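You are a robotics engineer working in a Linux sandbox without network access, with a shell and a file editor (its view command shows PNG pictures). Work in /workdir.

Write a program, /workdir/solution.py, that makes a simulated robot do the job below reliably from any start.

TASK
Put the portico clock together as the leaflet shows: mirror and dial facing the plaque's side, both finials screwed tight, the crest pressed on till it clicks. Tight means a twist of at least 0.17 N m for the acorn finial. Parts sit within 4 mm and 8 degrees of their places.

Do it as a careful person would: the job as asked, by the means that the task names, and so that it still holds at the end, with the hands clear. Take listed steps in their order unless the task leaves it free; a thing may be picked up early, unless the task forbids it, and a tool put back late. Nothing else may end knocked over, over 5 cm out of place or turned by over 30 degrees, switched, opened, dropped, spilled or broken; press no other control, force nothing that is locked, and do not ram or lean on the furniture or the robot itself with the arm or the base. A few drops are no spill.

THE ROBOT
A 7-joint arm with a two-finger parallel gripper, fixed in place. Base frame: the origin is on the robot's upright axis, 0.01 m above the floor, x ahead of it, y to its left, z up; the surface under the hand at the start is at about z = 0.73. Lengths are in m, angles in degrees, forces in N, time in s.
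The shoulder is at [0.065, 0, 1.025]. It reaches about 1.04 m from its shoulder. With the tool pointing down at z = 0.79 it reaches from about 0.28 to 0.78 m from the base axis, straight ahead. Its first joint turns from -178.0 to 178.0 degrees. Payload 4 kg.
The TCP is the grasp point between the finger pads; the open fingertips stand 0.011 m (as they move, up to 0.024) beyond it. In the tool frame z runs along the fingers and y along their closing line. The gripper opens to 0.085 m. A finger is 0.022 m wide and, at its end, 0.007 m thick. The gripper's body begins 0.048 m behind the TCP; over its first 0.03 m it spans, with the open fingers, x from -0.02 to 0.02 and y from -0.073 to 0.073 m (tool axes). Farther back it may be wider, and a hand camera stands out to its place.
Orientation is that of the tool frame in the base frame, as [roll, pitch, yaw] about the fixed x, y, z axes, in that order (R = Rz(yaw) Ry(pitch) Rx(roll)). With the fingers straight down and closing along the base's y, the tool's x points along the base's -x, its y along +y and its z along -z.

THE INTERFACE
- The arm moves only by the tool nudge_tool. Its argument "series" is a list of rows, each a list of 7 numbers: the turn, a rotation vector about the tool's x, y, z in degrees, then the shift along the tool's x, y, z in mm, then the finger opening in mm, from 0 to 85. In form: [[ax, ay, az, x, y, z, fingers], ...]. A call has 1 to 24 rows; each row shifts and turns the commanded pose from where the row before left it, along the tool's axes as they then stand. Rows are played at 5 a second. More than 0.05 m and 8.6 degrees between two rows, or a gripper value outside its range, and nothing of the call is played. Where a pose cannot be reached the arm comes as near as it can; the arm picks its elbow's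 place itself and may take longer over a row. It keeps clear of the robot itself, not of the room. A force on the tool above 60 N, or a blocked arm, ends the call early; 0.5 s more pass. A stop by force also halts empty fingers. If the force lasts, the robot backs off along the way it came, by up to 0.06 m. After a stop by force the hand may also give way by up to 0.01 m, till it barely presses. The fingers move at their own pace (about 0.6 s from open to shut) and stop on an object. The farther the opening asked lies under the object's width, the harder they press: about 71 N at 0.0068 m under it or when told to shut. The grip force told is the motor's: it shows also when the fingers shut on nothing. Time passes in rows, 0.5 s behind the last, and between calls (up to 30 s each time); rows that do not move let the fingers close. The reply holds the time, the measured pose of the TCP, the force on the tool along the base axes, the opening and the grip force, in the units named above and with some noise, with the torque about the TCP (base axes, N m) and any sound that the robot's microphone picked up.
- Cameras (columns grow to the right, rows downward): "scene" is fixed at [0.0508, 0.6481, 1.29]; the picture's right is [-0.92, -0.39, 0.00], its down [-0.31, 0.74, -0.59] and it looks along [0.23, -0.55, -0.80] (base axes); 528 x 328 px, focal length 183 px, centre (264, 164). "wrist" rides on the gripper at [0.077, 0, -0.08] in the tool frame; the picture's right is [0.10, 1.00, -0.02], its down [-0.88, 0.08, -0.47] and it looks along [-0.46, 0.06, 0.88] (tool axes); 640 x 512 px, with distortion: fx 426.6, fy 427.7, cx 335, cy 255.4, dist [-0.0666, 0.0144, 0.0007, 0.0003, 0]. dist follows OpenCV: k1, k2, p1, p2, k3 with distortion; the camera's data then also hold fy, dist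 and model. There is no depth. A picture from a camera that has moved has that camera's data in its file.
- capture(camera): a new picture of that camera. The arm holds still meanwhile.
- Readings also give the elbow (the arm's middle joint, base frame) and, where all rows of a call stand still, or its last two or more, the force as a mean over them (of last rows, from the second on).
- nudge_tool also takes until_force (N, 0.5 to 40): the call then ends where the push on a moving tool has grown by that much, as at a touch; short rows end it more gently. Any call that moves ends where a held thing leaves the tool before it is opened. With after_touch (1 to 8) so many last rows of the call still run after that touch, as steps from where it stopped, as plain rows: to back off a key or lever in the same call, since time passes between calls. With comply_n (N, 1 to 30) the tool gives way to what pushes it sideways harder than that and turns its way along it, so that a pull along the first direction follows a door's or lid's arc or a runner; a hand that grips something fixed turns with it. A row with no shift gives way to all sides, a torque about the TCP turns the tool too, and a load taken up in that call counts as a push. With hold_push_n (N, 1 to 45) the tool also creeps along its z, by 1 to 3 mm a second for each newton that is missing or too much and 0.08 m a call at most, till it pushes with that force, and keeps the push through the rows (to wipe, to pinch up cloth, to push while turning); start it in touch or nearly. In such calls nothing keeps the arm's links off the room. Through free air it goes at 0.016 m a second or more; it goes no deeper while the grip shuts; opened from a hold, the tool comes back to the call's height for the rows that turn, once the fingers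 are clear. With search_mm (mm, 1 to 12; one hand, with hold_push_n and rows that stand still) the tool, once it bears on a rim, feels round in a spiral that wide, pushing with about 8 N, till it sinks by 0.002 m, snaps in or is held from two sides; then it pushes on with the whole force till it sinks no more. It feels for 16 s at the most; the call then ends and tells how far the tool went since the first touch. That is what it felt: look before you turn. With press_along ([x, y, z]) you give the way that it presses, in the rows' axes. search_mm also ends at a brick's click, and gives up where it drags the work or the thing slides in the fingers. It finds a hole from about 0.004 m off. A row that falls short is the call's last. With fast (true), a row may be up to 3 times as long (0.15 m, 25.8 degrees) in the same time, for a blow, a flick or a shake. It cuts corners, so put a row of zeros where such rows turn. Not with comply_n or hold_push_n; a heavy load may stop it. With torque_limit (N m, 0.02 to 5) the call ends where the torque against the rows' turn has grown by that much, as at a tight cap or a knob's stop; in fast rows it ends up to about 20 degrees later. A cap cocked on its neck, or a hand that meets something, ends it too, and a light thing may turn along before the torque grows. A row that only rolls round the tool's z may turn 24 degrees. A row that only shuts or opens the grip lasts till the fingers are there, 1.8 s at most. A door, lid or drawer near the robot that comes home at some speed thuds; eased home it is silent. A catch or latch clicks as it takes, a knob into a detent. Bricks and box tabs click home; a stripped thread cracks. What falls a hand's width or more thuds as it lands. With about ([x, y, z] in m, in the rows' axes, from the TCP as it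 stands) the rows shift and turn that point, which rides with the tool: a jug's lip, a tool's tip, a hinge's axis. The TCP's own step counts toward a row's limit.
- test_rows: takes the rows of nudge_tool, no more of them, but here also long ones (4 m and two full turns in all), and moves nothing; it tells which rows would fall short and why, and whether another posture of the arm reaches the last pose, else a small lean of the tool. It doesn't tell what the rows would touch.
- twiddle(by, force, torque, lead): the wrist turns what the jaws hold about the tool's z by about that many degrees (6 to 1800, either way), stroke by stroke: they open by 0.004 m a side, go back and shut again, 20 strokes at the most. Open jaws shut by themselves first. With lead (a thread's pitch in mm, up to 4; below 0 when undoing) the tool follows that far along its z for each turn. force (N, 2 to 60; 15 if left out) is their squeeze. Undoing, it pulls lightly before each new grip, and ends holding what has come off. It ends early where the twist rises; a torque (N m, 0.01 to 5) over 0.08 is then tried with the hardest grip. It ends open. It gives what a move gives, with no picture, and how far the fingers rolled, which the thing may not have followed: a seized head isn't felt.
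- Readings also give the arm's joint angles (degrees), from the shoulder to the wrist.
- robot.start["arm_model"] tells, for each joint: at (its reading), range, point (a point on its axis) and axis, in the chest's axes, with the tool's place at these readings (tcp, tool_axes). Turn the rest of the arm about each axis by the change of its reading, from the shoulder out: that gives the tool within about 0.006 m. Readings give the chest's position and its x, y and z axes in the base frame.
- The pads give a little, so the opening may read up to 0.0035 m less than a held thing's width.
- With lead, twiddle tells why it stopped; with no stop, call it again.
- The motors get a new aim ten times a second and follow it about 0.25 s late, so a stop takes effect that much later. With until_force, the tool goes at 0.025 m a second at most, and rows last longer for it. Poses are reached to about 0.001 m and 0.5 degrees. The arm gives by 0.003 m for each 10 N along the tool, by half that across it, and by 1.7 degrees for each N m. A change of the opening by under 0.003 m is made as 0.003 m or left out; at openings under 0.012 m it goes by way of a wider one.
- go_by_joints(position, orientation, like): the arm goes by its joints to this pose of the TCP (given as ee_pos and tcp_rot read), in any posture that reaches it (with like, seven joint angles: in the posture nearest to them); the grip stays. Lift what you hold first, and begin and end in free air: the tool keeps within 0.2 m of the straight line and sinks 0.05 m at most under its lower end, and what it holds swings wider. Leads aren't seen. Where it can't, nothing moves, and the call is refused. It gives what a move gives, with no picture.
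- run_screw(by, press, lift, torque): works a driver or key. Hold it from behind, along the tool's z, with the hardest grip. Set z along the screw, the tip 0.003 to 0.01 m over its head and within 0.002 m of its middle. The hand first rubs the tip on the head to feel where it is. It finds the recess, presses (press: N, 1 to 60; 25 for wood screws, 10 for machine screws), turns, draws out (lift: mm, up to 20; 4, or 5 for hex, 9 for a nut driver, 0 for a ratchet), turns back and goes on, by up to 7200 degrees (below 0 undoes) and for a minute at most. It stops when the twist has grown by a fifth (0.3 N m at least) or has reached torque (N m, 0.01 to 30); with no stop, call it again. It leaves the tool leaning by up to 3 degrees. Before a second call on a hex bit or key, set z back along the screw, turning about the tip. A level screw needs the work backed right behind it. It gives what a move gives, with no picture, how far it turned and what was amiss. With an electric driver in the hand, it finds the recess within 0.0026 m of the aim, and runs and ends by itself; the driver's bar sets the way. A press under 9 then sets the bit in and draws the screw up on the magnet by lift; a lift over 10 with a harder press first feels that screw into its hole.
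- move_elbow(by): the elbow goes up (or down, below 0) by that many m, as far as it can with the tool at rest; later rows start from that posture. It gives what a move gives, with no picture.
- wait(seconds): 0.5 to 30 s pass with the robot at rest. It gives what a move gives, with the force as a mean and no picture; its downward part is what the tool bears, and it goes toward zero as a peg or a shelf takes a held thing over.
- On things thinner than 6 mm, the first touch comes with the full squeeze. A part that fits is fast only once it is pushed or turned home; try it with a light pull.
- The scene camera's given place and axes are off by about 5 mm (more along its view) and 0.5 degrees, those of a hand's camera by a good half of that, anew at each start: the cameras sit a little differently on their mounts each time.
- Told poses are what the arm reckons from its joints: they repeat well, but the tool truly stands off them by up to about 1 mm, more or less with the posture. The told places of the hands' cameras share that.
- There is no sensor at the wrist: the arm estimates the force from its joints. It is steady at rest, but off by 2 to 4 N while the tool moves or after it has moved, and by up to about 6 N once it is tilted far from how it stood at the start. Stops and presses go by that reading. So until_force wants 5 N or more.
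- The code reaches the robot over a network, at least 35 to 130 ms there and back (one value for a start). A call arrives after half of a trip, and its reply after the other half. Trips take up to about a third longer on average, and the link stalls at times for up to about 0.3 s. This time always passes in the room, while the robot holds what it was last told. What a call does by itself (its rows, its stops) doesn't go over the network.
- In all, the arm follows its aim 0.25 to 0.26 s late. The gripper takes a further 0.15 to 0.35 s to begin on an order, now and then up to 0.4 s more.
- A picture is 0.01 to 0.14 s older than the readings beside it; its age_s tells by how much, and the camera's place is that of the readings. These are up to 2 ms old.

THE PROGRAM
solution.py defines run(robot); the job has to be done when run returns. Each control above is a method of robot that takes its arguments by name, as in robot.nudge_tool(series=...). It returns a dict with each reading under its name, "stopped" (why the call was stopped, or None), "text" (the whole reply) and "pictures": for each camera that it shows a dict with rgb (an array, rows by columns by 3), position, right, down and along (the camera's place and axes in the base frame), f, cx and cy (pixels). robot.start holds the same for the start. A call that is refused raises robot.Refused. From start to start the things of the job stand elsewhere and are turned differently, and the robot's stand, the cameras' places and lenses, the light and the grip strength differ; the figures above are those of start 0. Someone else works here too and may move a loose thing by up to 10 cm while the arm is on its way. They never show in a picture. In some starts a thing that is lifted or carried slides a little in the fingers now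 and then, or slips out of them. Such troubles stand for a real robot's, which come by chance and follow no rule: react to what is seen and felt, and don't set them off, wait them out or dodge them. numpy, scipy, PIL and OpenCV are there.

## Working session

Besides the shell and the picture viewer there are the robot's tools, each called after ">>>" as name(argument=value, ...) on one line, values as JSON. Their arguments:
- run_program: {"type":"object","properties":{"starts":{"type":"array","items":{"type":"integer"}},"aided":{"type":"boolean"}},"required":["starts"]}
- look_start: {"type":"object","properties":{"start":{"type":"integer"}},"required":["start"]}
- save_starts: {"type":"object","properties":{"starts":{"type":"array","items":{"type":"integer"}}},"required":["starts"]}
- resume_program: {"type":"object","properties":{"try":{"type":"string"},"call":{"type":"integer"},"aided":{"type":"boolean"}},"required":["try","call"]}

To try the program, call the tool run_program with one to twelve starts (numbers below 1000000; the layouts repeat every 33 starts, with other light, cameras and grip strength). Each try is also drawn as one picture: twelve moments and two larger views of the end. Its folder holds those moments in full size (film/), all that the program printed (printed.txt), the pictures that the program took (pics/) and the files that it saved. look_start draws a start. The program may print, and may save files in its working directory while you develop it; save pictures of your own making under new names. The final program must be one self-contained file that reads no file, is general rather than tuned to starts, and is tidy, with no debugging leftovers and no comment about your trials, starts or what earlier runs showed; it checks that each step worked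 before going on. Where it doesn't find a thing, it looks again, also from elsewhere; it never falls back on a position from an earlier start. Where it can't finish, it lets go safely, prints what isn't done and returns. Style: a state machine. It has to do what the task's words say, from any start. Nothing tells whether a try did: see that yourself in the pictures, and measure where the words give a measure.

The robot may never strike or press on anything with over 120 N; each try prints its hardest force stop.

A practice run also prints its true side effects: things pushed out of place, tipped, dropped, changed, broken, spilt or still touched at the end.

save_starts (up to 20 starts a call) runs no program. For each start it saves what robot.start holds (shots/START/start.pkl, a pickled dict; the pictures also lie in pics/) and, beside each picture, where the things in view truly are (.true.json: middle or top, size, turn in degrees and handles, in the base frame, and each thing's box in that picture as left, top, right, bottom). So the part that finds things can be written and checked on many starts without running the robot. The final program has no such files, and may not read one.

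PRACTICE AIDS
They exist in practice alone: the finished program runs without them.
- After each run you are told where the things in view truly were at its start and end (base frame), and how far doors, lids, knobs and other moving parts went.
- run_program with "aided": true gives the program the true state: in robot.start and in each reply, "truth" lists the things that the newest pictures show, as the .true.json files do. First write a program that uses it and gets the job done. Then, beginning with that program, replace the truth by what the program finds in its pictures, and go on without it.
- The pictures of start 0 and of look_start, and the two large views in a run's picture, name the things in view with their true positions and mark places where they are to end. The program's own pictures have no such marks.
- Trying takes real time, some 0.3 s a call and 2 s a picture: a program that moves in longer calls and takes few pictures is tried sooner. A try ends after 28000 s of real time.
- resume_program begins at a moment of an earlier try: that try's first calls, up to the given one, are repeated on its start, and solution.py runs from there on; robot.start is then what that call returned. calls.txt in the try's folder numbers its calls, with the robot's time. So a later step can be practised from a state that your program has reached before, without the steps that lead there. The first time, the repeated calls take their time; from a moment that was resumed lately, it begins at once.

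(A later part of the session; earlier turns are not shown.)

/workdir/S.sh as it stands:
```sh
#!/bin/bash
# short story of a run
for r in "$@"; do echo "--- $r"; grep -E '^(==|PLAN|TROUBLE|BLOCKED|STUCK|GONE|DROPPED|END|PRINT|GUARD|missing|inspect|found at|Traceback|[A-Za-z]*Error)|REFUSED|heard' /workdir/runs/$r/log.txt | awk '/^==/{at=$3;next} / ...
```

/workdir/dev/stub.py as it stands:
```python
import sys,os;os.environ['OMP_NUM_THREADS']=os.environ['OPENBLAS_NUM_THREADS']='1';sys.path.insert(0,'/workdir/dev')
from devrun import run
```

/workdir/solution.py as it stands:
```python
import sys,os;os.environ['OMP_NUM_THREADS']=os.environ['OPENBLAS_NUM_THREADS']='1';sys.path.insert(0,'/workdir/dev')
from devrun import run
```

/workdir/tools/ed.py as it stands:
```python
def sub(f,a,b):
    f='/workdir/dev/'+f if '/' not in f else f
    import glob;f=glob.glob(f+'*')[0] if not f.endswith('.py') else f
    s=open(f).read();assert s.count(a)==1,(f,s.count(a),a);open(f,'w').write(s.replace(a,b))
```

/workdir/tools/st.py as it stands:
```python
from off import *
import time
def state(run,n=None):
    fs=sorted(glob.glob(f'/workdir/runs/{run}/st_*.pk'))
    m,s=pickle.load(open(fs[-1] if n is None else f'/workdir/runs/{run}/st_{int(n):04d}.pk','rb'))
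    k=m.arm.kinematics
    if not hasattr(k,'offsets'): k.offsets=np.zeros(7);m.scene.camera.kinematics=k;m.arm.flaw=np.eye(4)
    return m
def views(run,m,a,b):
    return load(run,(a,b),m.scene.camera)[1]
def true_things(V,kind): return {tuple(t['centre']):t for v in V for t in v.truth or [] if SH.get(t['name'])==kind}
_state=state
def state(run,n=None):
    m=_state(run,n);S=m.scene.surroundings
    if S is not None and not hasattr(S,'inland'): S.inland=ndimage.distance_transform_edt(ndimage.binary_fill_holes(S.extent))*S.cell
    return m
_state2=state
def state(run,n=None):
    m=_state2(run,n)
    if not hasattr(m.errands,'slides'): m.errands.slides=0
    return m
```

```bash
cd /workdir; ls; cat build.sh; cat final.sh; wc -l dev/m*.py
```

```text
L.sh
R.sh
S.sh
YAWS
Z.sh
build.sh
dev
exp.py
final.sh
limit.txt
mem.log
pics
resume.txt
runs
shots
solution.py
start0
tools
view
#!/bin/bash
cd /workdir; cat dev/m[0-9]*.py > dev/sol.py
#!/bin/bash
# builds the self-contained program as dev/final.py
cd /workdir; ./build.sh; grep -v '#DEV$' dev/sol.py > dev/final.py; python3 -m pyflakes dev/final.py 2>/dev/null; python3 -c "import sys;sys.path.insert(0,'dev');import final"; grep -n 'log(\|compare(\|show(\|yaws\|DEV' dev/final.py; wc -l dev/final.py
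    97 dev/m00_head.py
    73 dev/m10_kin.py
   104 dev/m12_arm.py
   214 dev/m20_shapes.py
   173 dev/m22_parts.py
   140 dev/m30_camera.py
    76 dev/m32_colour.py
    91 dev/m34_fit.py
   309 dev/m36_find.py
   212 dev/m50_route.py
   231 dev/m52_grasp.py
   351 dev/m60_scene.py
    49 dev/m62_hand.py
   267 dev/m64_errands.py
   429 dev/m70_machine.py
  2816 total
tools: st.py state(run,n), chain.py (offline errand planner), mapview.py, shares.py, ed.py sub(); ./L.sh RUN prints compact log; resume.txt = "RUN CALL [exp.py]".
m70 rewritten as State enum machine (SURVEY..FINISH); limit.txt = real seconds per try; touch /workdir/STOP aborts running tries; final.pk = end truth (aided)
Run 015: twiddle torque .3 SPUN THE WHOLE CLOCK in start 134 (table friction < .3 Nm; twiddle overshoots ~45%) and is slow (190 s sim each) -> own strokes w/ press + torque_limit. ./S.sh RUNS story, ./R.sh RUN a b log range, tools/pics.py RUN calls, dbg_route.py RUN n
23:10 applied: hand model, router margins, shunned visits, SCREW/TIGHTEN, resync. mem.log = memory monitor (nohup)
```

```bash
cd /workdir; cat dev/m20*.py
```

```text
# ------------------------------------------------------------------------------------------------
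# Shapes (millimetres in the constructors, metres inside)
# ------------------------------------------------------------------------------------------------
SKIN = 0.15 * MM


def midpoints(length, spacing):
    count = max(1, round(length / spacing))
    return (np.arange(count) + 0.5) / count


class Block:
    """A box given by its ranges along x, y and z; one number is a range about zero."""

    def __init__(self, paint, *ranges):
        self.paint = paint
        self.frame = np.eye(4)
        self.low, self.high = np.array([r if np.ndim(r) else (-r, r) for r in ranges]).T * MM

    def distance(self, points):
        beyond = np.maximum(self.low - points, points - self.high)
        return norm(np.maximum(beyond, 0)) + np.minimum(beyond.max(-1), 0)

    def hides(self, points, eye):
        if (self.high - self.low).min() < 2 * SKIN:
            return np.zeros(len(points), bool)
        ray = eye - points + 1e-12
        a, b = (self.low + SKIN - points) / ray, (self.high - SKIN - points) / ray
        return np.maximum(np.minimum(a, b).max(1), 0) < np.minimum(np.maximum(a, b).min(1), 1)

    def edges(self, eye, spacing):
        """Points on the edges and the edges' directions."""
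        size, rows = self.high - self.low, []
        for axis, a, b in itertools.product(range(3), (0, 1), (0, 1)):
            across = [(axis + 1) % 3, (axis + 2) % 3]
            thin = size[across] < MM
            if size[axis] < MM or (thin & [a, b]).any():
                continue
            share = np.outer(midpoints(size[axis], spacing), np.eye(3)[axis])
            share[:, across] = np.where(thin, 0.5, [a, b])
            rows.append(np.c_[self.low + share * size, np.tile(np.eye(3)[axis], (len(share), 1))])
        return np.concatenate(rows)

    def surface(self, spacing):
        """Points on the faces and their normals."""
        size, rows = self.high - self.low, []
        for axis, side in itertools.product(range(3), (0, 1)):
            shares = [[side] if i == axis else midpoints(size[i], spacing) for i in range(3)]
            points = self.low + np.array(list(itertools.product(*shares))) * size
            normal = np.eye(3)[axis] * (2 * side - 1)
            if np.delete(size, axis).min() > MM:
                rows.append(np.c_[points, np.tile(normal, (len(points), 1))])
        return np.concatenate(rows)


class Turned:
    """A solid of revolution, given by (radius, height) pairs from the bottom up."""

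    def __init__(self, paint, profile, at=(0, 0, 0), turn=None):
        self.paint = paint
        self.frame = pose(turn, np.array(at) * MM)
        self.r, self.z = np.array(profile, float).T * MM
        side = np.diff(self.z) > 0.3 * MM
        self.r0, self.z0, self.z1 = self.r[:-1][side], self.z[:-1][side], self.z[1:][side]
        self.slope = np.diff(self.r)[side] / np.diff(self.z)[side]

    @staticmethod
    def spokes(radius, spacing):
        angles = 2 * np.pi * midpoints(max(2 * np.pi * radius / spacing, 8), 1)
        return np.c_[np.cos(angles), np.sin(angles), 0 * angles]

    def distance(self, points):
        z = points[:, 2]
        outward = norm(points[:, :2]) - np.interp(z, self.z, self.r)
        return np.maximum(outward, np.maximum(self.z[0] - z, z - self.z[-1]))

    def hides(self, points, eye):
        ray = eye - points + 1e-12
        z, rise = points[:, 2:], ray[:, 2:]
        a, b = (self.z0 + SKIN / 5 - z) / rise, (self.z1 - SKIN / 5 - z) / rise
        enter, leave = np.maximum(np.minimum(a, b), 0), np.minimum(np.maximum(a, b), 1)
        radius, growth = self.r0 - SKIN + self.slope * (z - self.z0), self.slope * rise
        A = (ray[:, :2] ** 2).sum(1, keepdims=True) - growth ** 2
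        B = (ray[:, :2] * points[:, :2]).sum(1, keepdims=True) - radius * growth
        C = (points[:, :2] ** 2).sum(1, keepdims=True) - radius ** 2
        t = np.array([enter, leave, np.clip(-B / (A + 1e-18), enter, leave)])
        return ((((A * t + 2 * B) * t + C).min(0) < 0) & (enter < leave)).any(1)

    def edges(self, eye, spacing):
        """Points on the sharp rims and on the outline seen from `eye`, and their directions."""
        dr, dz = np.diff(self.r), np.diff(self.z)
        sharp = np.r_[True, abs(np.diff(np.arctan2(dz + 1e-9, dr))) > 0.7, True]
        rows = []
        for i in np.flatnonzero(self.r > 1.5 * MM):
            out = self.spokes(self.r[i], spacing)
            if not sharp[i]:
                facing = np.outer(dz[i - 1:i + 1], out @ eye - self.r[i]).T - dr[i - 1:i + 1] * (eye[2] - self.z[i])
                out = out[facing.prod(1) < 0]
            rows.append(np.c_[self.r[i] * out + self.z[i] * UP, -out[:, 1], out[:, 0], out[:, 2]])
        for r0, z0, z1, slope in zip(self.r0, self.z0, self.z1, self.slope):
            cosine = (r0 + slope * (eye[2] - z0)) / (math.hypot(eye[0], eye[1]) + 1e-9)
            rise = midpoints((z1 - z0) * math.hypot(1, slope), spacing)[:, None] * (z1 - z0)
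            for side in (1, -1) if abs(cosine) < 1 else ():
                out = heading(bearing(eye) + side * math.degrees(math.acos(cosine)))
                along = (slope * out + UP) / math.hypot(1, slope)
                rows.append(np.c_[(r0 + slope * rise) * out + (z0 + rise) * UP, 0 * rise + along])
        return np.concatenate(rows)

    def surface(self, spacing):
        """Points on the surface and their normals."""
        rows = []
        for r, z, dr, dz in zip(self.r, self.z, np.diff(self.r), np.diff(self.z)):
            for t in midpoints(math.hypot(dr, dz), spacing):
                out = self.spokes(r + t * dr, spacing)
                rows.append(np.c_[(r + t * dr) * out + (z + t * dz) * UP, unit(dz * out - dr * UP)])
        return np.concatenate(rows)


class Shape:
    """Several solids fixed together."""

    def __init__(self, *solids):
        self.solids = solids

    def joined(self, other, T):
        added = [copy.copy(solid) for solid in other.solids]
        for solid in added:
            solid.frame = T @ solid.frame
        return Shape(*self.solids, *added)

    def distance(self, points):
        return np.min([s.distance(apply(inv(s.frame), points)) for s in self.solids], axis=0)

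    def hides(self, points, eye):
        hidden = np.zeros(len(points), bool)
        for solid in self.solids:
            back = inv(solid.frame)
            hidden |= solid.hides(apply(back, points), apply(back, eye))
        return hidden

    def edges(self, eye, spacing):
        """The edge points that the shape itself leaves in sight of `eye`, and their directions."""
        points, directions = [], []
        for solid in self.solids:
            rows = solid.edges(apply(inv(solid.frame), eye), spacing)
            points.append(apply(solid.frame, rows[:, :3]))
            directions.append(rows[:, 3:] @ solid.frame[:3, :3].T)
        points, directions = np.concatenate(points), np.concatenate(directions)
        seen = ~self.hides(points, eye)
        return points[seen], directions[seen]

    def facing(self, eye):
        """How squarely `eye` sees each point of the skin; 0 where it doesn't."""
        points, normals, _ = self.skin
        cosine = np.maximum((unit(eye - points) * normals).sum(1), 0)
        cosine[cosine > 0] *= ~self.hides(points[cosine > 0], eye)
        return cosine

    def cloud(self):
        """Points all over the shape, its edges included."""
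        return np.concatenate([
            apply(s.frame, np.r_[s.surface(5 * MM), s.edges(UP, 3 * MM)][:, :3]) for s in self.solids])

    def skin(self):
        """Points on the outer faces, their normals and their paints."""
        rows, paints = [], []
        for i, solid in enumerate(self.solids):
            spots = solid.surface(1.8 * MM + self.radius / 25)
            points, normals = apply(solid.frame, spots[:, :3]), spots[:, 3:] @ solid.frame[:3, :3].T
            bare = np.ones(len(points), bool)
            for j, other in enumerate(self.solids):
                distance = other.distance(apply(inv(other.frame), points + 0.1 * MM * normals))
                bare &= (i == j) | (distance > (0.3 * MM if j > i else 0))
            rows.append(np.c_[points, normals][bare])
            paints += [solid.paint] * bare.sum()
        rows = np.concatenate(rows)
        return rows[:, :3], rows[:, 3:], np.array(paints)

    def hull(self):
        return self.cloud[ConvexHull(self.cloud).vertices]

    def middle(self):
        return (self.cloud.min(0) + self.cloud.max(0)) / 2

    def radius(self):
        return norm(self.cloud - self.middle).max()


def finger_reach(opening):
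    """How far the fingertips stand beyond the TCP; they swing forward as they close."""
    return math.sqrt((57.5 * MM) ** 2 - (opening / 2 - 5.5 * MM) ** 2) - 33 * MM


TIP_BLOCKS, FINGER_BLOCKS = 6, 10  # how many of the hand's first solids they take


@functools.lru_cache(64)
def hand_shape(opening):
    inner, tip = opening / 2 / MM, finger_reach(opening) / MM
    fingers = [Block("hand", half, sorted((side * inner, side * (inner + thick))), span)
               for half, thick, span in ((11, 7.5, (tip - 39, tip)), (11, 11.5, (tip - 39, tip - 4.5)),
                                         (11, 16, (tip - 39, tip - 12)), (20, 16, (-60, tip - 39)),
                                         (19, 32, (-60, tip - 45)))
               for side in (1, -1)]
    body = [(20, 73, (-95, -48)), (38, 43, (-172, -66)), ((-61, -35), 19, (-120, -75))]
    cameras = [((30, 106), 22, (-135, -68)), ((30, 91), 49, (-172, -132))]
    return Shape(*fingers, *[Block("hand", *ranges) for ranges in body + cameras])
```

```bash
cd /workdir/tools; cat > e1.py <<'E'
from ed import sub
sub('m20','''((11, 7.5, (tip - 39, tip)), (11, 11.5, (tip - 39, tip - 4.5)),
                                         (11, 16, (tip - 39, tip - 12)),''','''((11, 7.5, (tip - 39, tip)), (11, 9.7, (tip - 39, tip - 4.5)),
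                                         (11, 16, (tip - 39, tip - 14)),''')
E
python3 e1.py; cd ..; ./build.sh; cd tools; timeout 500 python3 chain.py 035_start194 2>&1 | tail -20; cat ../dev/m52_grasp.py
```

```text
194 mir0/0w6 bas50/50[18s] bas40/40[18s] bri7/0w23 (fin>12:37/53w22) fin12/0w22 (fin>12:37/53w22) fin12/0w22 dru10/10w34 (cre>91:1/1c4/0) cre51/40 46s
# ------------------------------------------------------------------------------------------------
# Choosing grasps
# ------------------------------------------------------------------------------------------------
@dataclass(frozen=True)
class Hold:
    """Two opposite patches of a part that the pads can press on (mm)."""

    width: float
    heights: tuple
    half_breadth: float = 2
    turns: tuple = None  # of the closing line about the part's axis; None for any
    aims: tuple = None  # (across, height) of good places for the pads; None for the middle
    cost: float = 0
    on_ledge: bool = False  # whether the fingertips have to stay above the patches' lower edge


ACROSS, ALONG = (0, 180), (90, 270)
HOLDS = {
    "plinth": [Hold(20.6, (31, 43.8), turns=tuple(range(15, 360, 30)), on_ledge=True)],
    "mirror": [Hold(6, (0, 108), 40, ACROSS, ((0, 94), (24, 94), (-24, 94))),
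               Hold(80, (0, 108), 3, ALONG, ((0, 96), (0, 104), (0, 84)), cost=4)],
    "urn": [Hold(26.6, (32, 42))],
    "base": [Hold(35.5, (0, 9))],
    "column": [Hold(23.6, (0, 80), aims=((0, 66), (0, 72), (0, 48)))],
    "capital": [Hold(33, (7.5, 16), 16, ACROSS + ALONG)],
    "bridge": [Hold(24.6, (13, 27), 16, ACROSS, on_ledge=True),
               Hold(32.8, (13, 27), 12, ALONG, cost=0.3, on_ledge=True),
               Hold(56, (0, 13), 40, ACROSS, cost=1)],
    "finial": [Hold(23.6, (0, 13)), Hold(23.6, (2.5, 13), on_ledge=True)],
    "drum": [Hold(36, (30, 90), 20, ACROSS, ((0, 72),)), Hold(18.4, (95, 107), cost=2, on_ledge=True),
             Hold(76, (52, 62), 17, ALONG, cost=3)],
    "crest": [Hold(22.8, (22, 32))],
}
TIP_CLEARANCE = 1.5 * MM
LIFT = 30 * MM
HOVER = 14 * MM


@dataclass(eq=False)
class Grasp:
    """The tool's pose in a part's frame, and the part's width there."""

    pose: np.ndarray
    width: float

    @property
    def edge_on(self):
        """Whether the part is so thin that the camera can't tell how it lies along the pads."""
        return self.width < 10 * MM


def pad_place(thing, hold, aim, lean, floors):
    """The tool's pose on a hold that closes along y, backed off the floors, and its cost."""
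    R = rot(EY, 180 + lean)
    reach = finger_reach(hold.width * thing.scale * MM)
    tip = np.array([aim[0], 0, aim[1]]) * thing.scale * MM + 10 * MM * R[:, 2]
    for up, level in floors * 2:
        tip = tip + up * max(0, level + TIP_CLEARANCE - tip @ up + 11 * MM * abs(R[:, 0] @ up))
    x, z = np.meshgrid(np.arange(-hold.half_breadth, hold.half_breadth + 1), np.arange(*hold.heights) + 0.5)
    patch = (np.c_[x.ravel(), 0 * x.ravel(), z.ravel()] * thing.scale * MM - tip) @ R
    covered = patch[(abs(patch[:, 0]) < 10.5 * MM) & (patch[:, 2] < -0.5 * MM) & (patch[:, 2] > -36 * MM)]
    if len(covered) < 14:
        return None, math.inf
    return pose(R, tip - reach * R[:, 2]), hold.cost + 25 / len(covered) + abs(aim[0]) / 30


@functools.lru_cache(64)
def grasp_families(thing, up_after, max_tilt):
    """Grasps, with their cost, in groups that differ only by a turn about the part's axis."""
    up_now, up_after = thing.pose[2, :3], np.array(up_after)
    families = []
    for hold in HOLDS[thing.kind]:
        turns = hold.turns or range(0, 360, 15)
        leaning = [up for up in (up_now, up_after) if abs(up[2]) < 0.95]
        if hold.turns is None and leaning:
            turns = [bearing(leaning[0]), bearing(leaning[0]) + 180]
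        groups = [turns] if thing.kind in ROUND and not leaning else [[turn] for turn in turns]
        for group in groups:
            spin = rot(UP, group[0])
            floors = [(unit(up @ spin * [1, 0, 1]), (thing.shape.hull @ up).min() * thing.scale)
                      for up in (up_now, up_after)]
            if max(abs(up @ spin[:, 1]) for up in (up_now, up_after)) > 0.5:
                continue
            if hold.on_ledge:
                floors.append((UP, hold.heights[0] * thing.scale * MM))
            for aim, lean in itertools.product(hold.aims or [(0, np.mean(hold.heights))], range(-180, 180, 5)):
                T, cost = pad_place(thing, hold, aim, lean, floors)
                if T is None or (hold.on_ledge and abs(lean) > 90):
                    continue
                tilts = [angle_between(-spin @ T[:3, 2], up) for up in (up_now, up_after)]
                if tilts[0] < 80 and tilts[1] < max_tilt:
                    grasps = tuple(Grasp(pose(rot(UP, turn)) @ T, hold.width * thing.scale * MM) for turn in group)
                    families.append((cost + sum(tilts) / 90 + (np.array(tilts) ** 2).sum() / 60 ** 2, grasps))
    return sorted(families, key=lambda family: family[0])


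@dataclass(eq=False)
class Visit:
    """How the open hand comes to a pose at a part, or leaves it."""

    pose: np.ndarray
    standoff: np.ndarray
    posture: np.ndarray
    opening: float
    cost: float


@dataclass(eq=False)
class Transfer:
    """A way to take a thing and bring it to a target pose."""

    thing: Thing
    grasp: Grasp
    pick: Visit
    place: Visit
    cost: float
    step: Step = None  # the step of the leaflet that it does, if any
    depth: float = 0  # how far the part may have to go down a rod or into a socket

    @property
    def target(self):
        return self.place.pose @ inv(self.grasp.pose)

    def undone(self):
        """The transfer that takes the thing back to where it came from."""
        grasp = Grasp(inv(self.thing.pose) @ self.pick.pose, self.grasp.width)
        return replace(self, grasp=grasp, place=self.pick, step=None, depth=LIFT - HOVER)


class GraspPlanner:
    def __init__(self, router):
        self.router, self.kinematics, self.strain = router, router.kinematics, router.kinematics.strain
        self.shunned = []  # tool poses that turned out hard to get to

    def visit(self, T, width, lift, obstacles, budget):
        """The best way to be at T, coming or going open and moving up by `lift` shut; or None."""
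        postures = [q for q in self.kinematics.postures(T) if self.strain(q) < budget]
        tips, body = obstacles.hand_height(T, width)
        if not postures or tips < 0.5 * MM or body < 4 * MM:
            return None
        q = min(postures, key=self.strain)
        effort = self.strain(q) + 1.5 * sum(np.less(gap(T, other), (30 * MM, 20)).all() for other in self.shunned)

        def way_out(shift):
            way = self.router.line(T, shifted(T, shift), q)
            return way if way and min(self.router.arm_room(way[end], obstacles) for end in (0, -1)) > 10 * MM else None

        def crowding(poses, opening, limit):
            worst = 0
            for station in poses:
                tips, body = obstacles.hand_room(station, opening)
                room = min(tips, body - 1.5 * MM)
                worst = max(worst, math.inf if room < 0.8 * MM else 5 * MM / min(room, 12 * MM) - 5 / 12)
                if worst >= limit:
                    return math.inf
            return worst

        if not way_out(lift * UP):
            return None
        budget -= effort
        carried = crowding([shifted(T, h * UP) for h in np.arange(0, lift, 12 * MM)], width, budget)
        best = None
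        for spare, away in itertools.product((7, 4, 2.5), (-T[:3, 2], UP)) if carried < budget else ():
            opening = min(width + 2 * spare * MM, WIDE)
            snug = 8 * MM / max(opening - width, 0.1 * MM) - 4 / 7
            way = way_out(50 * MM * away) if snug + carried < budget else None
            if way:
                cost = snug + max(carried, crowding([station for station, _ in way], opening, budget - snug))
                if cost < budget:
                    best, budget = Visit(T, *way[-1], opening, cost + effort), cost - 0.05
        return best

    def best_visit(self, options, lift, obstacles, budget):
        """The cheapest of the visits to (tool pose, grasp) options."""
        best = None, None
        for T, grasp in sorted(options, key=lambda o: min(map(self.strain, self.kinematics.postures(o[0])), default=9)):
            visit = self.visit(T, grasp.width, lift, obstacles, budget)
            if visit:
                best, budget = (visit, grasp), visit.cost - 0.05
        return best

    @functools.lru_cache(2000)
    def pick(self, thing, grasps, obstacles, limit):
        return self.best_visit([(thing.pose @ g.pose, g) for g in grasps], LIFT, obstacles.around(*thing.middle[:2]), limit)

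    def place(self, grasp, targets, obstacles, drop, limit):
        return self.best_visit([(T @ grasp.pose, grasp) for T in targets], drop, obstacles.around(*targets[0][:2, 3]), limit)[0]

    def transfer(self, thing, targets, obstacles, drop, limit, max_tilt=92):
        """The cheapest transfer to one of the targets, which differ by turns about the vertical."""
        best, budget = None, math.inf
        for cost, grasps in grasp_families(thing, tuple(targets[0][2, :3].round(4)), max_tilt):
            if cost >= budget:
                break
            pick, grasp = self.pick(thing, grasps, obstacles, limit)
            place = pick and self.place(grasp, targets, obstacles, drop, min(limit, budget - cost - pick.cost))
            if place:
                best = Transfer(thing, grasp, pick, place, cost + pick.cost + place.cost)
                budget = best.cost - 0.15
        return best

    def press(self, thing, obstacles, budget):
        """The most upright way to set the shut fingertips on a thing's top, or None."""
        top = thing.placed(thing.shape.hull[:, 2].max() * UP)
        direction = bearing(top - self.kinematics.shoulder)
        for lean in (0, 7, 14, 21):
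            axes = [hand_axes(direction, lean, roll) for roll in range(0, 360, 30)]
            options = [(pose(R, top - finger_reach(0) * R[:, 2]), Grasp(None, 0)) for R in axes]
            visit, _ = self.best_visit(options, 0, obstacles, budget)
            if visit:
                return visit
        return None

    def push(self, thing, shift, obstacles, budget):
        """The cheapest way to shift a thing with the nearly shut fingertips, or None."""
        crowded, best = obstacles.plus(thing.cloud), None
        ahead, aside, _ = ((thing.cloud - thing.middle) @ rot(UP, bearing(shift))).T
        behind = thing.middle + (ahead[abs(aside) < 16 * MM].min() - 18 * MM) * unit(shift)
        for (lean, toward), roll in itertools.product(
                [(0, 0), *itertools.product((20, 40), range(0, 360, 45))], range(0, 360, 90)):
            R = hand_axes(bearing(shift), lean, roll, toward)
            T = pose(R, behind - finger_reach(0) * R[:, 2])
            T = shifted(T, (thing.bottom + 3 * MM - obstacles.table - obstacles.hand_height(T, 0)[0]) * UP)
            roomy = all(min(obstacles.hand_room(shifted(T, by), 8 * MM)) > MM for by in np.linspace(0, shift, 8))
            visit = roomy and self.visit(T, 0, 0, crowded, budget - lean / 40)
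            if visit and self.router.line(T, shifted(T, shift), visit.posture):
                budget = visit.cost + lean / 40
                best = Transfer(thing, Grasp(inv(thing.pose) @ T, 0), visit, replace(visit, pose=shifted(T, shift)), budget)
        return best
```

```bash
cd /workdir; ./S.sh 035_start194 | tail -40; cat tools/chain.py; git -C /workdir status 2>/dev/null | head -3
```

```text
--- 035_start194
  @0 missing [] holders 3
 urn mirror base column capital bridge finial<finial,102,> finial B finial<finial,102,> finial B drum crest<crest,91,>
  @495 TROUBLE PICK the fingers met something on their way to the crest
 crest<crest,91,>
  @513 TROUBLE PICK the fingers met something on their way to the crest
 crest<crest,91,>
  @531 TROUBLE PICK the fingers met something on their way to the crest
 crest<crest,91,>
  @554 TROUBLE PICK the fingers met something on their way to the crest
 crest<crest,91,> crest [#613 snap]
  @617 PRINT The clock is put together.
  @617 END 0 left; calls 619 sim 1665.9 real 2819 cpu 289 rss 325
"""simulate the errand planner on surveyed scenes"""
from st import *
def sim(r,n=None):
    fs=sorted(glob.glob(f'/workdir/runs/{r}/st_*.pk'));m=state(r,n or fs[1][-7:-3])
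    sc=m.scene;E=Errands(sc);E.slides=int(os.environ.get('SLIDES',0));todo=list(m.todo);o=[];T=time.time()
    for i in range(45):
        if len(todo)<=int(os.environ.get('LEFT',0)): break
        t0=time.time()
        k=todo[0].kind;c=[t for t in sc.parts if t.kind==k];tr=E.next_transfer([s for s in todo if s.kind==k])
        if not tr:
            o.append(f'FAIL-{k}{"" if k=="plinth" or c else "(unseen)"}[{time.time()-t0:.0f}s]')
            if k=='plinth': break
            s=todo.pop(0);sc.clock=replace(sc.clock,shape=sc.clock.shape.joined(SHAPES[k],pose(None,np.array(s.seat)*MM)));c and sc.things.remove(c[0]);continue
        th=tr.thing;dt=time.time()-t0
        d=f'{angle_between(tr.pick.pose[:3,2],-UP):.0f}/{angle_between(tr.place.pose[:3,2],-UP):.0f}'+(f'c{tr.pick.cost:.0f}/{tr.place.cost:.0f}' if max(tr.pick.cost,tr.place.cost)>2.5 else '')+(f'[{dt:.0f}s]' if dt>5 else '')+(f'w{tr.grasp.width*1e3:.0f}' if len(HOLDS[th.kind])>1 else '')
        if th is sc.clock: o.append(f'SLIDE{gap(th.pose,tr.target)[0]*100:.0f}cm{gap(th.pose,tr.target)[1]:.0f}:{d}');sc.clock=th.at(tr.target);E.berth=None;continue
        sc.things.remove(th)
        if tr.step:
            todo.remove(tr.step);S=inv(sc.clock.pose)@tr.target;sc.clock=sc.clock.with_part(k,S)
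            if d!='0/0':o.append(k[:3]+d)
        else: sc.things.insert(0,th.at(tr.target));o.append(f'({th.kind[:3]}>{th.at(tr.target).tilt:.0f}:{d})')
    print(r[-3:],*o,f'{time.time()-T:.0f}s',flush=True)
for r in sys.argv[1:]: sim(*r.split(':'))
```

```bash
cd /workdir; cat dev/m64_errands.py
```

```text
# ------------------------------------------------------------------------------------------------
# Deciding what to move next
# ------------------------------------------------------------------------------------------------
# How far from the shoulder the rods, the plinth's middle and the wrist may be for all steps to be in reach.
ROD_REACH, MIDDLE_REACH, WRIST_REACH = 0.66, 0.645, 0.7
# The hand has to lean to lower a base past urn and mirror, which puts the wrist at one of these places (mm).
WRIST_PLACES = np.array([(ROD_X, -200, 0), (ROD_X + 140, 140, 0)])
EASY_REACH = 0.53
LATE = ("finial", "drum", "crest")  # taken when the clock already stands tall
MAX_TILT = {"finial": 1, "crest": 46}
# How costly a visit may be: a comfortable one, and one that is taken for want of a better.
LIMITS = (3.5, 12)
# How often the plinth may be slid, and in how many of the first slides turned: it can twist in the fingers.
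MAX_SLIDES, TURNING_SLIDES = 6, 2


class Errands:
    """Plans transfers: onto the clock, to a spot for a new grasp, or out of the way."""

    def __init__(self, scene):
        self.scene, self.kinematics, self.planner = scene, scene.kinematics, GraspPlanner(scene.router)
        self.berth, self.slides = None, 0

    def next_transfer(self, steps):
        """The next transfer toward one of the steps, which take the same kind of part; or None."""
        scene = self.scene
        stretches = [self.kinematics.outreach(part.middle) - WRIST_REACH for part in scene.parts if part.kind == "mirror"]
        for stretch in [stretch for stretch in stretches if stretch > 0] + [0]:
            loose = not scene.clock.seats and self.slides < MAX_SLIDES
            transfer = loose and self.overreach(scene.clock, stretch) > 0 and self.bring_plinth_near(stretch)
            if transfer:
                return transfer
        self.berth = fallback = None
        for part in scene.parts:
            transfer = self.next_for(part, steps) if part.kind == steps[0].kind else None
            if transfer and transfer.step:
                return transfer
            fallback = fallback or transfer
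        return fallback

    def adjusted(self, transfer, T, grasp_pose):
        """The transfer ending at a new tool pose, after the part has slipped or the clock has shifted."""
        grasp = Grasp(grasp_pose, transfer.grasp.width)
        place = self.planner.place(grasp, [T @ inv(grasp_pose)], self.scene.obstacles(), transfer.depth + HOVER, LIMITS[1])
        if place is None:
            raise Trouble("the hand has no room at the part's place as it holds it now")
        return replace(transfer, grasp=grasp, place=place)

    def next_for(self, thing, steps):
        """The next transfer on a part's way to one of the steps, or None."""
        steps = sorted(steps, key=lambda step: norm(self.seats(step)[0][:3, 3] - thing.middle))
        for limit, step in itertools.product(LIMITS, steps):
            upright = thing.at(np.eye(4))
            access = functools.partial(self.access, upright, step, limit=limit)
            if access(self.scene.obstacles(thing)):
                transfer = self.unblocked(thing, functools.partial(self.toward, thing, step, limit=limit))
            else:
                transfer = self.unblocked(thing, access)
            if transfer:
                return transfer
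        return None

    def unblocked(self, thing, plan, waiting=()):
        """What `plan` finds among the obstacles, or else a transfer that takes a part out of its way."""
        scene, waiting = self.scene, (*waiting, thing)
        transfer = plan(scene.obstacles(thing))
        movable = [other for other in scene.parts if other not in waiting and not self.topples(other)]
        while not transfer and movable and len(waiting) < 3:
            wish = plan(scene.obstacles(thing, *movable))
            if not wish:
                break
            blocker = min(movable, key=functools.partial(self.room_beside, wish))
            if self.room_beside(wish, blocker) >= Obstacles.FAR:
                break
            transfer = self.away(blocker, waiting)
            movable.remove(blocker)
        return transfer

    @staticmethod
    def topples(part):
        return part.kind == "mirror" and part.tilt < 45

    def room_beside(self, transfer, other):
        obstacles = Obstacles(other.cloud, 0)
        return min(min(*obstacles.hand_room(T, visit.opening), obstacles.arm_room(T, *self.kinematics.forward(visit.posture)[1:]))
                   for visit in (transfer.pick, transfer.place) if visit for T in (visit.pose, visit.standoff))

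    def seats(self, step):
        clock = self.scene.clock
        return [clock.pose @ pose(rot(UP, turn), np.array(step.seat) * MM * clock.scale) for turn in step.turns]

    def access(self, thing, step, obstacles, limit):
        """The second half of a transfer: some way to put the part in its place."""
        for cost, (grasp, *_) in grasp_families(thing, (0, 0, 1), MAX_TILT.get(thing.kind, 92)):
            place = self.planner.place(grasp, self.seats(step), obstacles, step.depth * thing.scale + HOVER, limit)
            if place and min(obstacles.hand_height(shifted(grasp.pose, obstacles.table * UP), grasp.width)) > MM:
                return Transfer(thing, grasp, None, place, cost)
        return None

    def toward(self, thing, step, obstacles, limit, regrasps=2):
        """The first transfer of the shortest chain that takes the part to its place."""
        direct = self.planner.transfer(thing, self.seats(step), obstacles, step.depth * thing.scale + HOVER,
                                       limit, MAX_TILT.get(thing.kind, 92))
        if direct:
            return replace(direct, step=step, depth=step.depth * thing.scale)
        for further, up, spot in itertools.product(range(regrasps), self.rests(thing), self.spots(thing) if regrasps else ()):
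            first = self.set_down(thing, up, spot, obstacles, limit)
            if first and self.toward(thing.at(first.target).rested(up, spot[2]), step, obstacles, limit, further):
                return first
        return None

    @staticmethod
    def rests(thing):
        """The ways up to set a part down: those nearer to upright, but not on a peg, and last the present one."""
        spins = {"bridge": (0, 180), "mirror": (0,), "drum": (0,)}.get(thing.kind, range(0, 360, 90))
        if thing.kind in ROUND and abs(thing.up[2]) < 0.9:
            spins = [bearing(thing.up) - 90]
        ups = {tuple((rot(UP, spin) @ up).round(6)) for up in RESTS[thing.kind] for spin in spins
               if up[2] < 0.99 or thing.kind not in ("urn", "crest")}
        present = min(ups, key=lambda up: angle_between(up, thing.up))
        nearer = [up for up in ups if angle_between(up, UP) < angle_between(present, UP) - 30]
        return [*sorted(nearer, key=lambda up: -up[2]), present]

    def spots(self, thing, shunned=()):
        """A few free places on the table within easy reach, the best first."""
        scene = self.scene
        breadth = min(thing.radius, 0.05)
        floor = scene.surroundings.floor(scene.everything)
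        cells = scene.surroundings.centres((floor > breadth + 0.02)[None])
        taken = [scene.obstacles(thing).sparse] + [berth.cloud for berth in self.sweep(self.berth)]
        room = cKDTree(np.concatenate(taken)[:, :2]).query(cells[:, :2])[0] - breadth
        costs = 0.08 / room.clip(0.001, 0.14) + (abs(self.kinematics.outreach(cells) - EASY_REACH) / 0.13) ** 4
        costs += norm(cells - thing.middle) + 0.02 / floor[floor > breadth + 0.02]
        for other in shunned:
            costs += 20 * (other.radius + 0.15 - norm((cells - other.middle)[:, :2])).clip(0)
        spots = []
        for i in np.argsort(costs):
            if room[i] > 0.015 and len(spots) < 4 and all(norm(cells[i] - spot) > 0.08 for spot in spots):
                spots.append(cells[i])
        return [tuple(spot) for spot in spots]

    @functools.lru_cache(64)
    def set_down(self, thing, up, spot, obstacles, limit):
        """A transfer to a spot on the table; a lying part will point roughly at the robot.

        The hand can tip a part by little more than a right angle there: the part drops the rest of the way.
        The mirror would topple, and is stood leaning a little toward the hand instead."""
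        tipping = angle_between(up, thing.up)
        short = -1 * (tipping > 45) if thing.kind == "mirror" else np.clip(tipping - 90, 0, 12)
        resting = thing.at(pose(turning(rot(np.cross(up, thing.up), short) @ up, UP)))
        centred = shifted(resting.pose, -np.r_[resting.middle[:2], resting.bottom])
        inward = bearing(self.kinematics.shoulder - spot) - bearing(resting.pose[:3, 2])
        turns = range(-75, 76, 15) if abs(up[2]) < 0.99 else range(0, 360, 15)
        targets = [pose(rot(UP, inward + turn), spot) @ centred for turn in turns]
        targets = [T for T in targets if obstacles.load_room(thing.at(T).cloud) > 10 * MM]
        return self.planner.transfer(thing, targets, obstacles, HOVER, limit) if targets else None

    def away(self, thing, waiting):
        """A transfer that takes a part away from the clock and from the parts that wait for room."""
        def plan(obstacles):
            options = itertools.product(LIMITS, self.spots(thing, (self.scene.clock, *waiting)))
            return next(filter(None, (self.set_down(thing, self.rests(thing)[-1], spot, obstacles, limit)
                                      for limit, spot in options)), None)

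        return self.unblocked(thing, plan, waiting)

    def shove(self, kind):
        """A push on a part that can't be gripped where it lies, or else on the clock beside it; or None."""
        scene = self.scene
        plans = (self.unblocked(pushed, functools.partial(self.push_apart, part, pushed))
                 for part in scene.parts if part.kind == kind for pushed in (part, scene.clock))
        return next(filter(None, plans), None)

    def push_apart(self, part, pushed, obstacles):
        """The push that leaves the part the least hemmed in, if there is one that helps."""
        scene, obstacles = self.scene, obstacles.around(*pushed.middle[:2], 0.22 + pushed.radius)
        walls = thinned_cloud(obstacles.points if pushed is part else pushed.cloud, 5 * MM) - part.bottom * UP
        walls, footprint = walls[walls[:, 2] > 4 * MM], cKDTree(part.cloud[:, :2])
        body, floor = thinned_cloud(pushed.cloud, 3 * MM) + 4 * MM * UP, scene.surroundings.floor(scene.everything)
        least = min(0.7 * obstacles.load_room(body), 3 * MM)

        def awkwardness(shift):
            moved = pushed.moved(pose(None, shift))
            apart = footprint.query((walls - shift if pushed is part else walls + shift)[:, :2])[0]
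            far = abs(self.kinematics.outreach(moved.middle) - EASY_REACH) / 0.18
            barred = floor[scene.surroundings.index(moved.middle)[1:]] < 0.04 or (pushed is not part and self.overreach(moved) > 0)
            return ((walls[:, 2].clip(max=0.12) + 0.03) / (apart + 0.01)).max(initial=0) + far ** 3 + 9 * barred * shift.any()

        shifts = [length * heading(direction) for length in (0.03, 0.06, 0.1) for direction in range(0, 360, 10)]
        for shift in sorted(shifts, key=awkwardness):
            if awkwardness(shift) > awkwardness(0 * shift) - 0.4:
                break
            free = all(obstacles.load_room(body + by) > least for by in np.linspace(shift, 0, 12))
            transfer = free and self.planner.push(pushed, shift, obstacles, LIMITS[1])
            if transfer:
                return transfer
        return None

    def overreach(self, clock, stretch=0):
        """How much too far away the clock stands, if the mirror is `stretch` beyond the wrist's reach."""
        def outreach(places):
            return self.kinematics.outreach(clock.placed(places * MM))

        wrist = max(outreach(WRIST_PLACES * [side, 1, 1]).min() for side in (1, -1))
        if stretch:  # the hand leans out to take the mirror, and so has its wrist behind the slot
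            wrist = max(wrist, outreach((36 + stretch / MM) * EY))
        return max(wrist - WRIST_REACH, *outreach(np.outer([-ROD_X, 0, ROD_X], EX)) - [ROD_REACH, MIDDLE_REACH, ROD_REACH])

    def sweep(self, berth):
        clock = self.scene.clock
        return [] if berth is None else [clock.at(blend(clock.pose, berth, t)) for t in (0.33, 0.67, 1)]

    def in_the_way(self, berth):
        """The things that the plinth would come close to on its way to a berth."""
        def apart(clock, thing):
            return norm((abs(clock.local(thing.core[::5]))[:, :2] - clock.shape.solids[0].high[:2]).clip(0)).min()

        def needed(thing):
            return min((40 if thing.kind in LATE else 12) * MM, 0.9 * apart(self.scene.clock, thing))

        return [thing for thing in self.scene.things if norm(thing.middle - berth[:3, 3]) < 0.25 + thing.radius
                and min(apart(clock, thing) for clock in self.sweep(berth)) <= needed(thing)]

    def berths(self, stretch):
        """Places within reach to slide the plinth to, those with the least ado first."""
        scene, clock, options = self.scene, self.scene.clock, []
        steps, turns = np.arange(-0.16, 0.161, 0.01), range(-45, 46, 9) if self.slides < TURNING_SLIDES else (0,)
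        for x, y, turn in itertools.product(steps, steps, turns):
            berth = pose(rot(UP, turn) @ clock.pose[:3, :3], clock.pose[:3, 3] + [x, y, 0])
            if -0.03 < self.overreach(clock.at(berth), stretch) < -6 * MM:
                options.append((math.hypot(x, y) / 0.03 + abs(turn) / 60 + (abs(turn) > 30), berth))
        floor, clear = scene.surroundings.floor(scene.everything), []
        for cost, berth in sorted(options, key=lambda option: option[0])[:500]:
            under = scene.surroundings.area(clock.at(berth).placed(clock.shape.hull))
            if len(clear) < 60 and np.mean(floor[under] > 0) > 0.98:
                hit = self.in_the_way(berth)
                clear += [(cost + len(hit), berth)] * all(thing in scene.parts for thing in hit)
        return [berth for _, berth in sorted(clear, key=lambda option: option[0])]

    def slide(self, obstacles):
        """A transfer that draws the plinth to its berth by the urn's socket."""
        clock, best = self.scene.clock, None
        socket_place = pose(None, np.array([0, SOCKET_Y, 0]) * MM * clock.scale)
        own = clock.cloud[norm((clock.cloud - (clock.pose @ socket_place)[:3, 3])[:, :2]) > 25 * MM]
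        for cost, (grasp,) in grasp_families(clock, (0, 0, 1), 35):
            grasp = Grasp(socket_place @ grasp.pose, grasp.width)
            pick = self.planner.place(grasp, [clock.pose], obstacles.plus(own), 0, LIMITS[1])
            place = pick and self.planner.place(
                grasp, [self.berth], obstacles.plus(apply(self.berth @ inv(clock.pose), own)), 0, LIMITS[1])
            if place and self.scene.router.line(pick.pose, place.pose, pick.posture):
                transfer = Transfer(clock, grasp, pick, place, cost + pick.cost + place.cost)
                best = transfer if best is None or transfer.cost < best.cost else best
            if best and cost > best.cost - 0.5:
                break
        return best

    def bring_plinth_near(self, stretch):
        """The next transfer toward having the plinth within reach, or None."""
        pending = self.berth is not None and np.greater(gap(self.berth, self.scene.clock.pose), (8 * MM, 4)).any()
        for self.berth in [self.berth] * bool(pending) + self.berths(stretch)[:12:3]:
            blockers = self.in_the_way(self.berth)
            transfer = self.away(blockers[0], ()) if blockers else self.unblocked(self.scene.clock, self.slide)
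            if transfer:
                return transfer
        return None
```

```bash
cd /workdir; cat resume.txt; cat limit.txt; ls STOP DROPS 2>&1; cmp solution.py dev/stub.py; ./final.sh; df -h /workdir | tail -1; free -g | head -2
```

```text
5400
ls: cannot access 'STOP': No such file or directory
ls: cannot access 'DROPS': No such file or directory
804:# Mean and spread of log(red / green), log(green / blue) and log(green), against the grey fingers.
837:        tones = np.log((rgb + 8.0) / (self.grey + 8)) @ [[1, 0, 0], [-1, 1, 1], [0, -1, 0]]
1210:                light = np.log(sample(np.float32(view.rgb), view.project(points)[None])[0, :, 1] + 8)
2781 dev/final.py
/dev/vda        252G   26G   56G  33% /
               total        used        free      shared  buff/cache   available
Mem:               3           0           3           0           0           3
```

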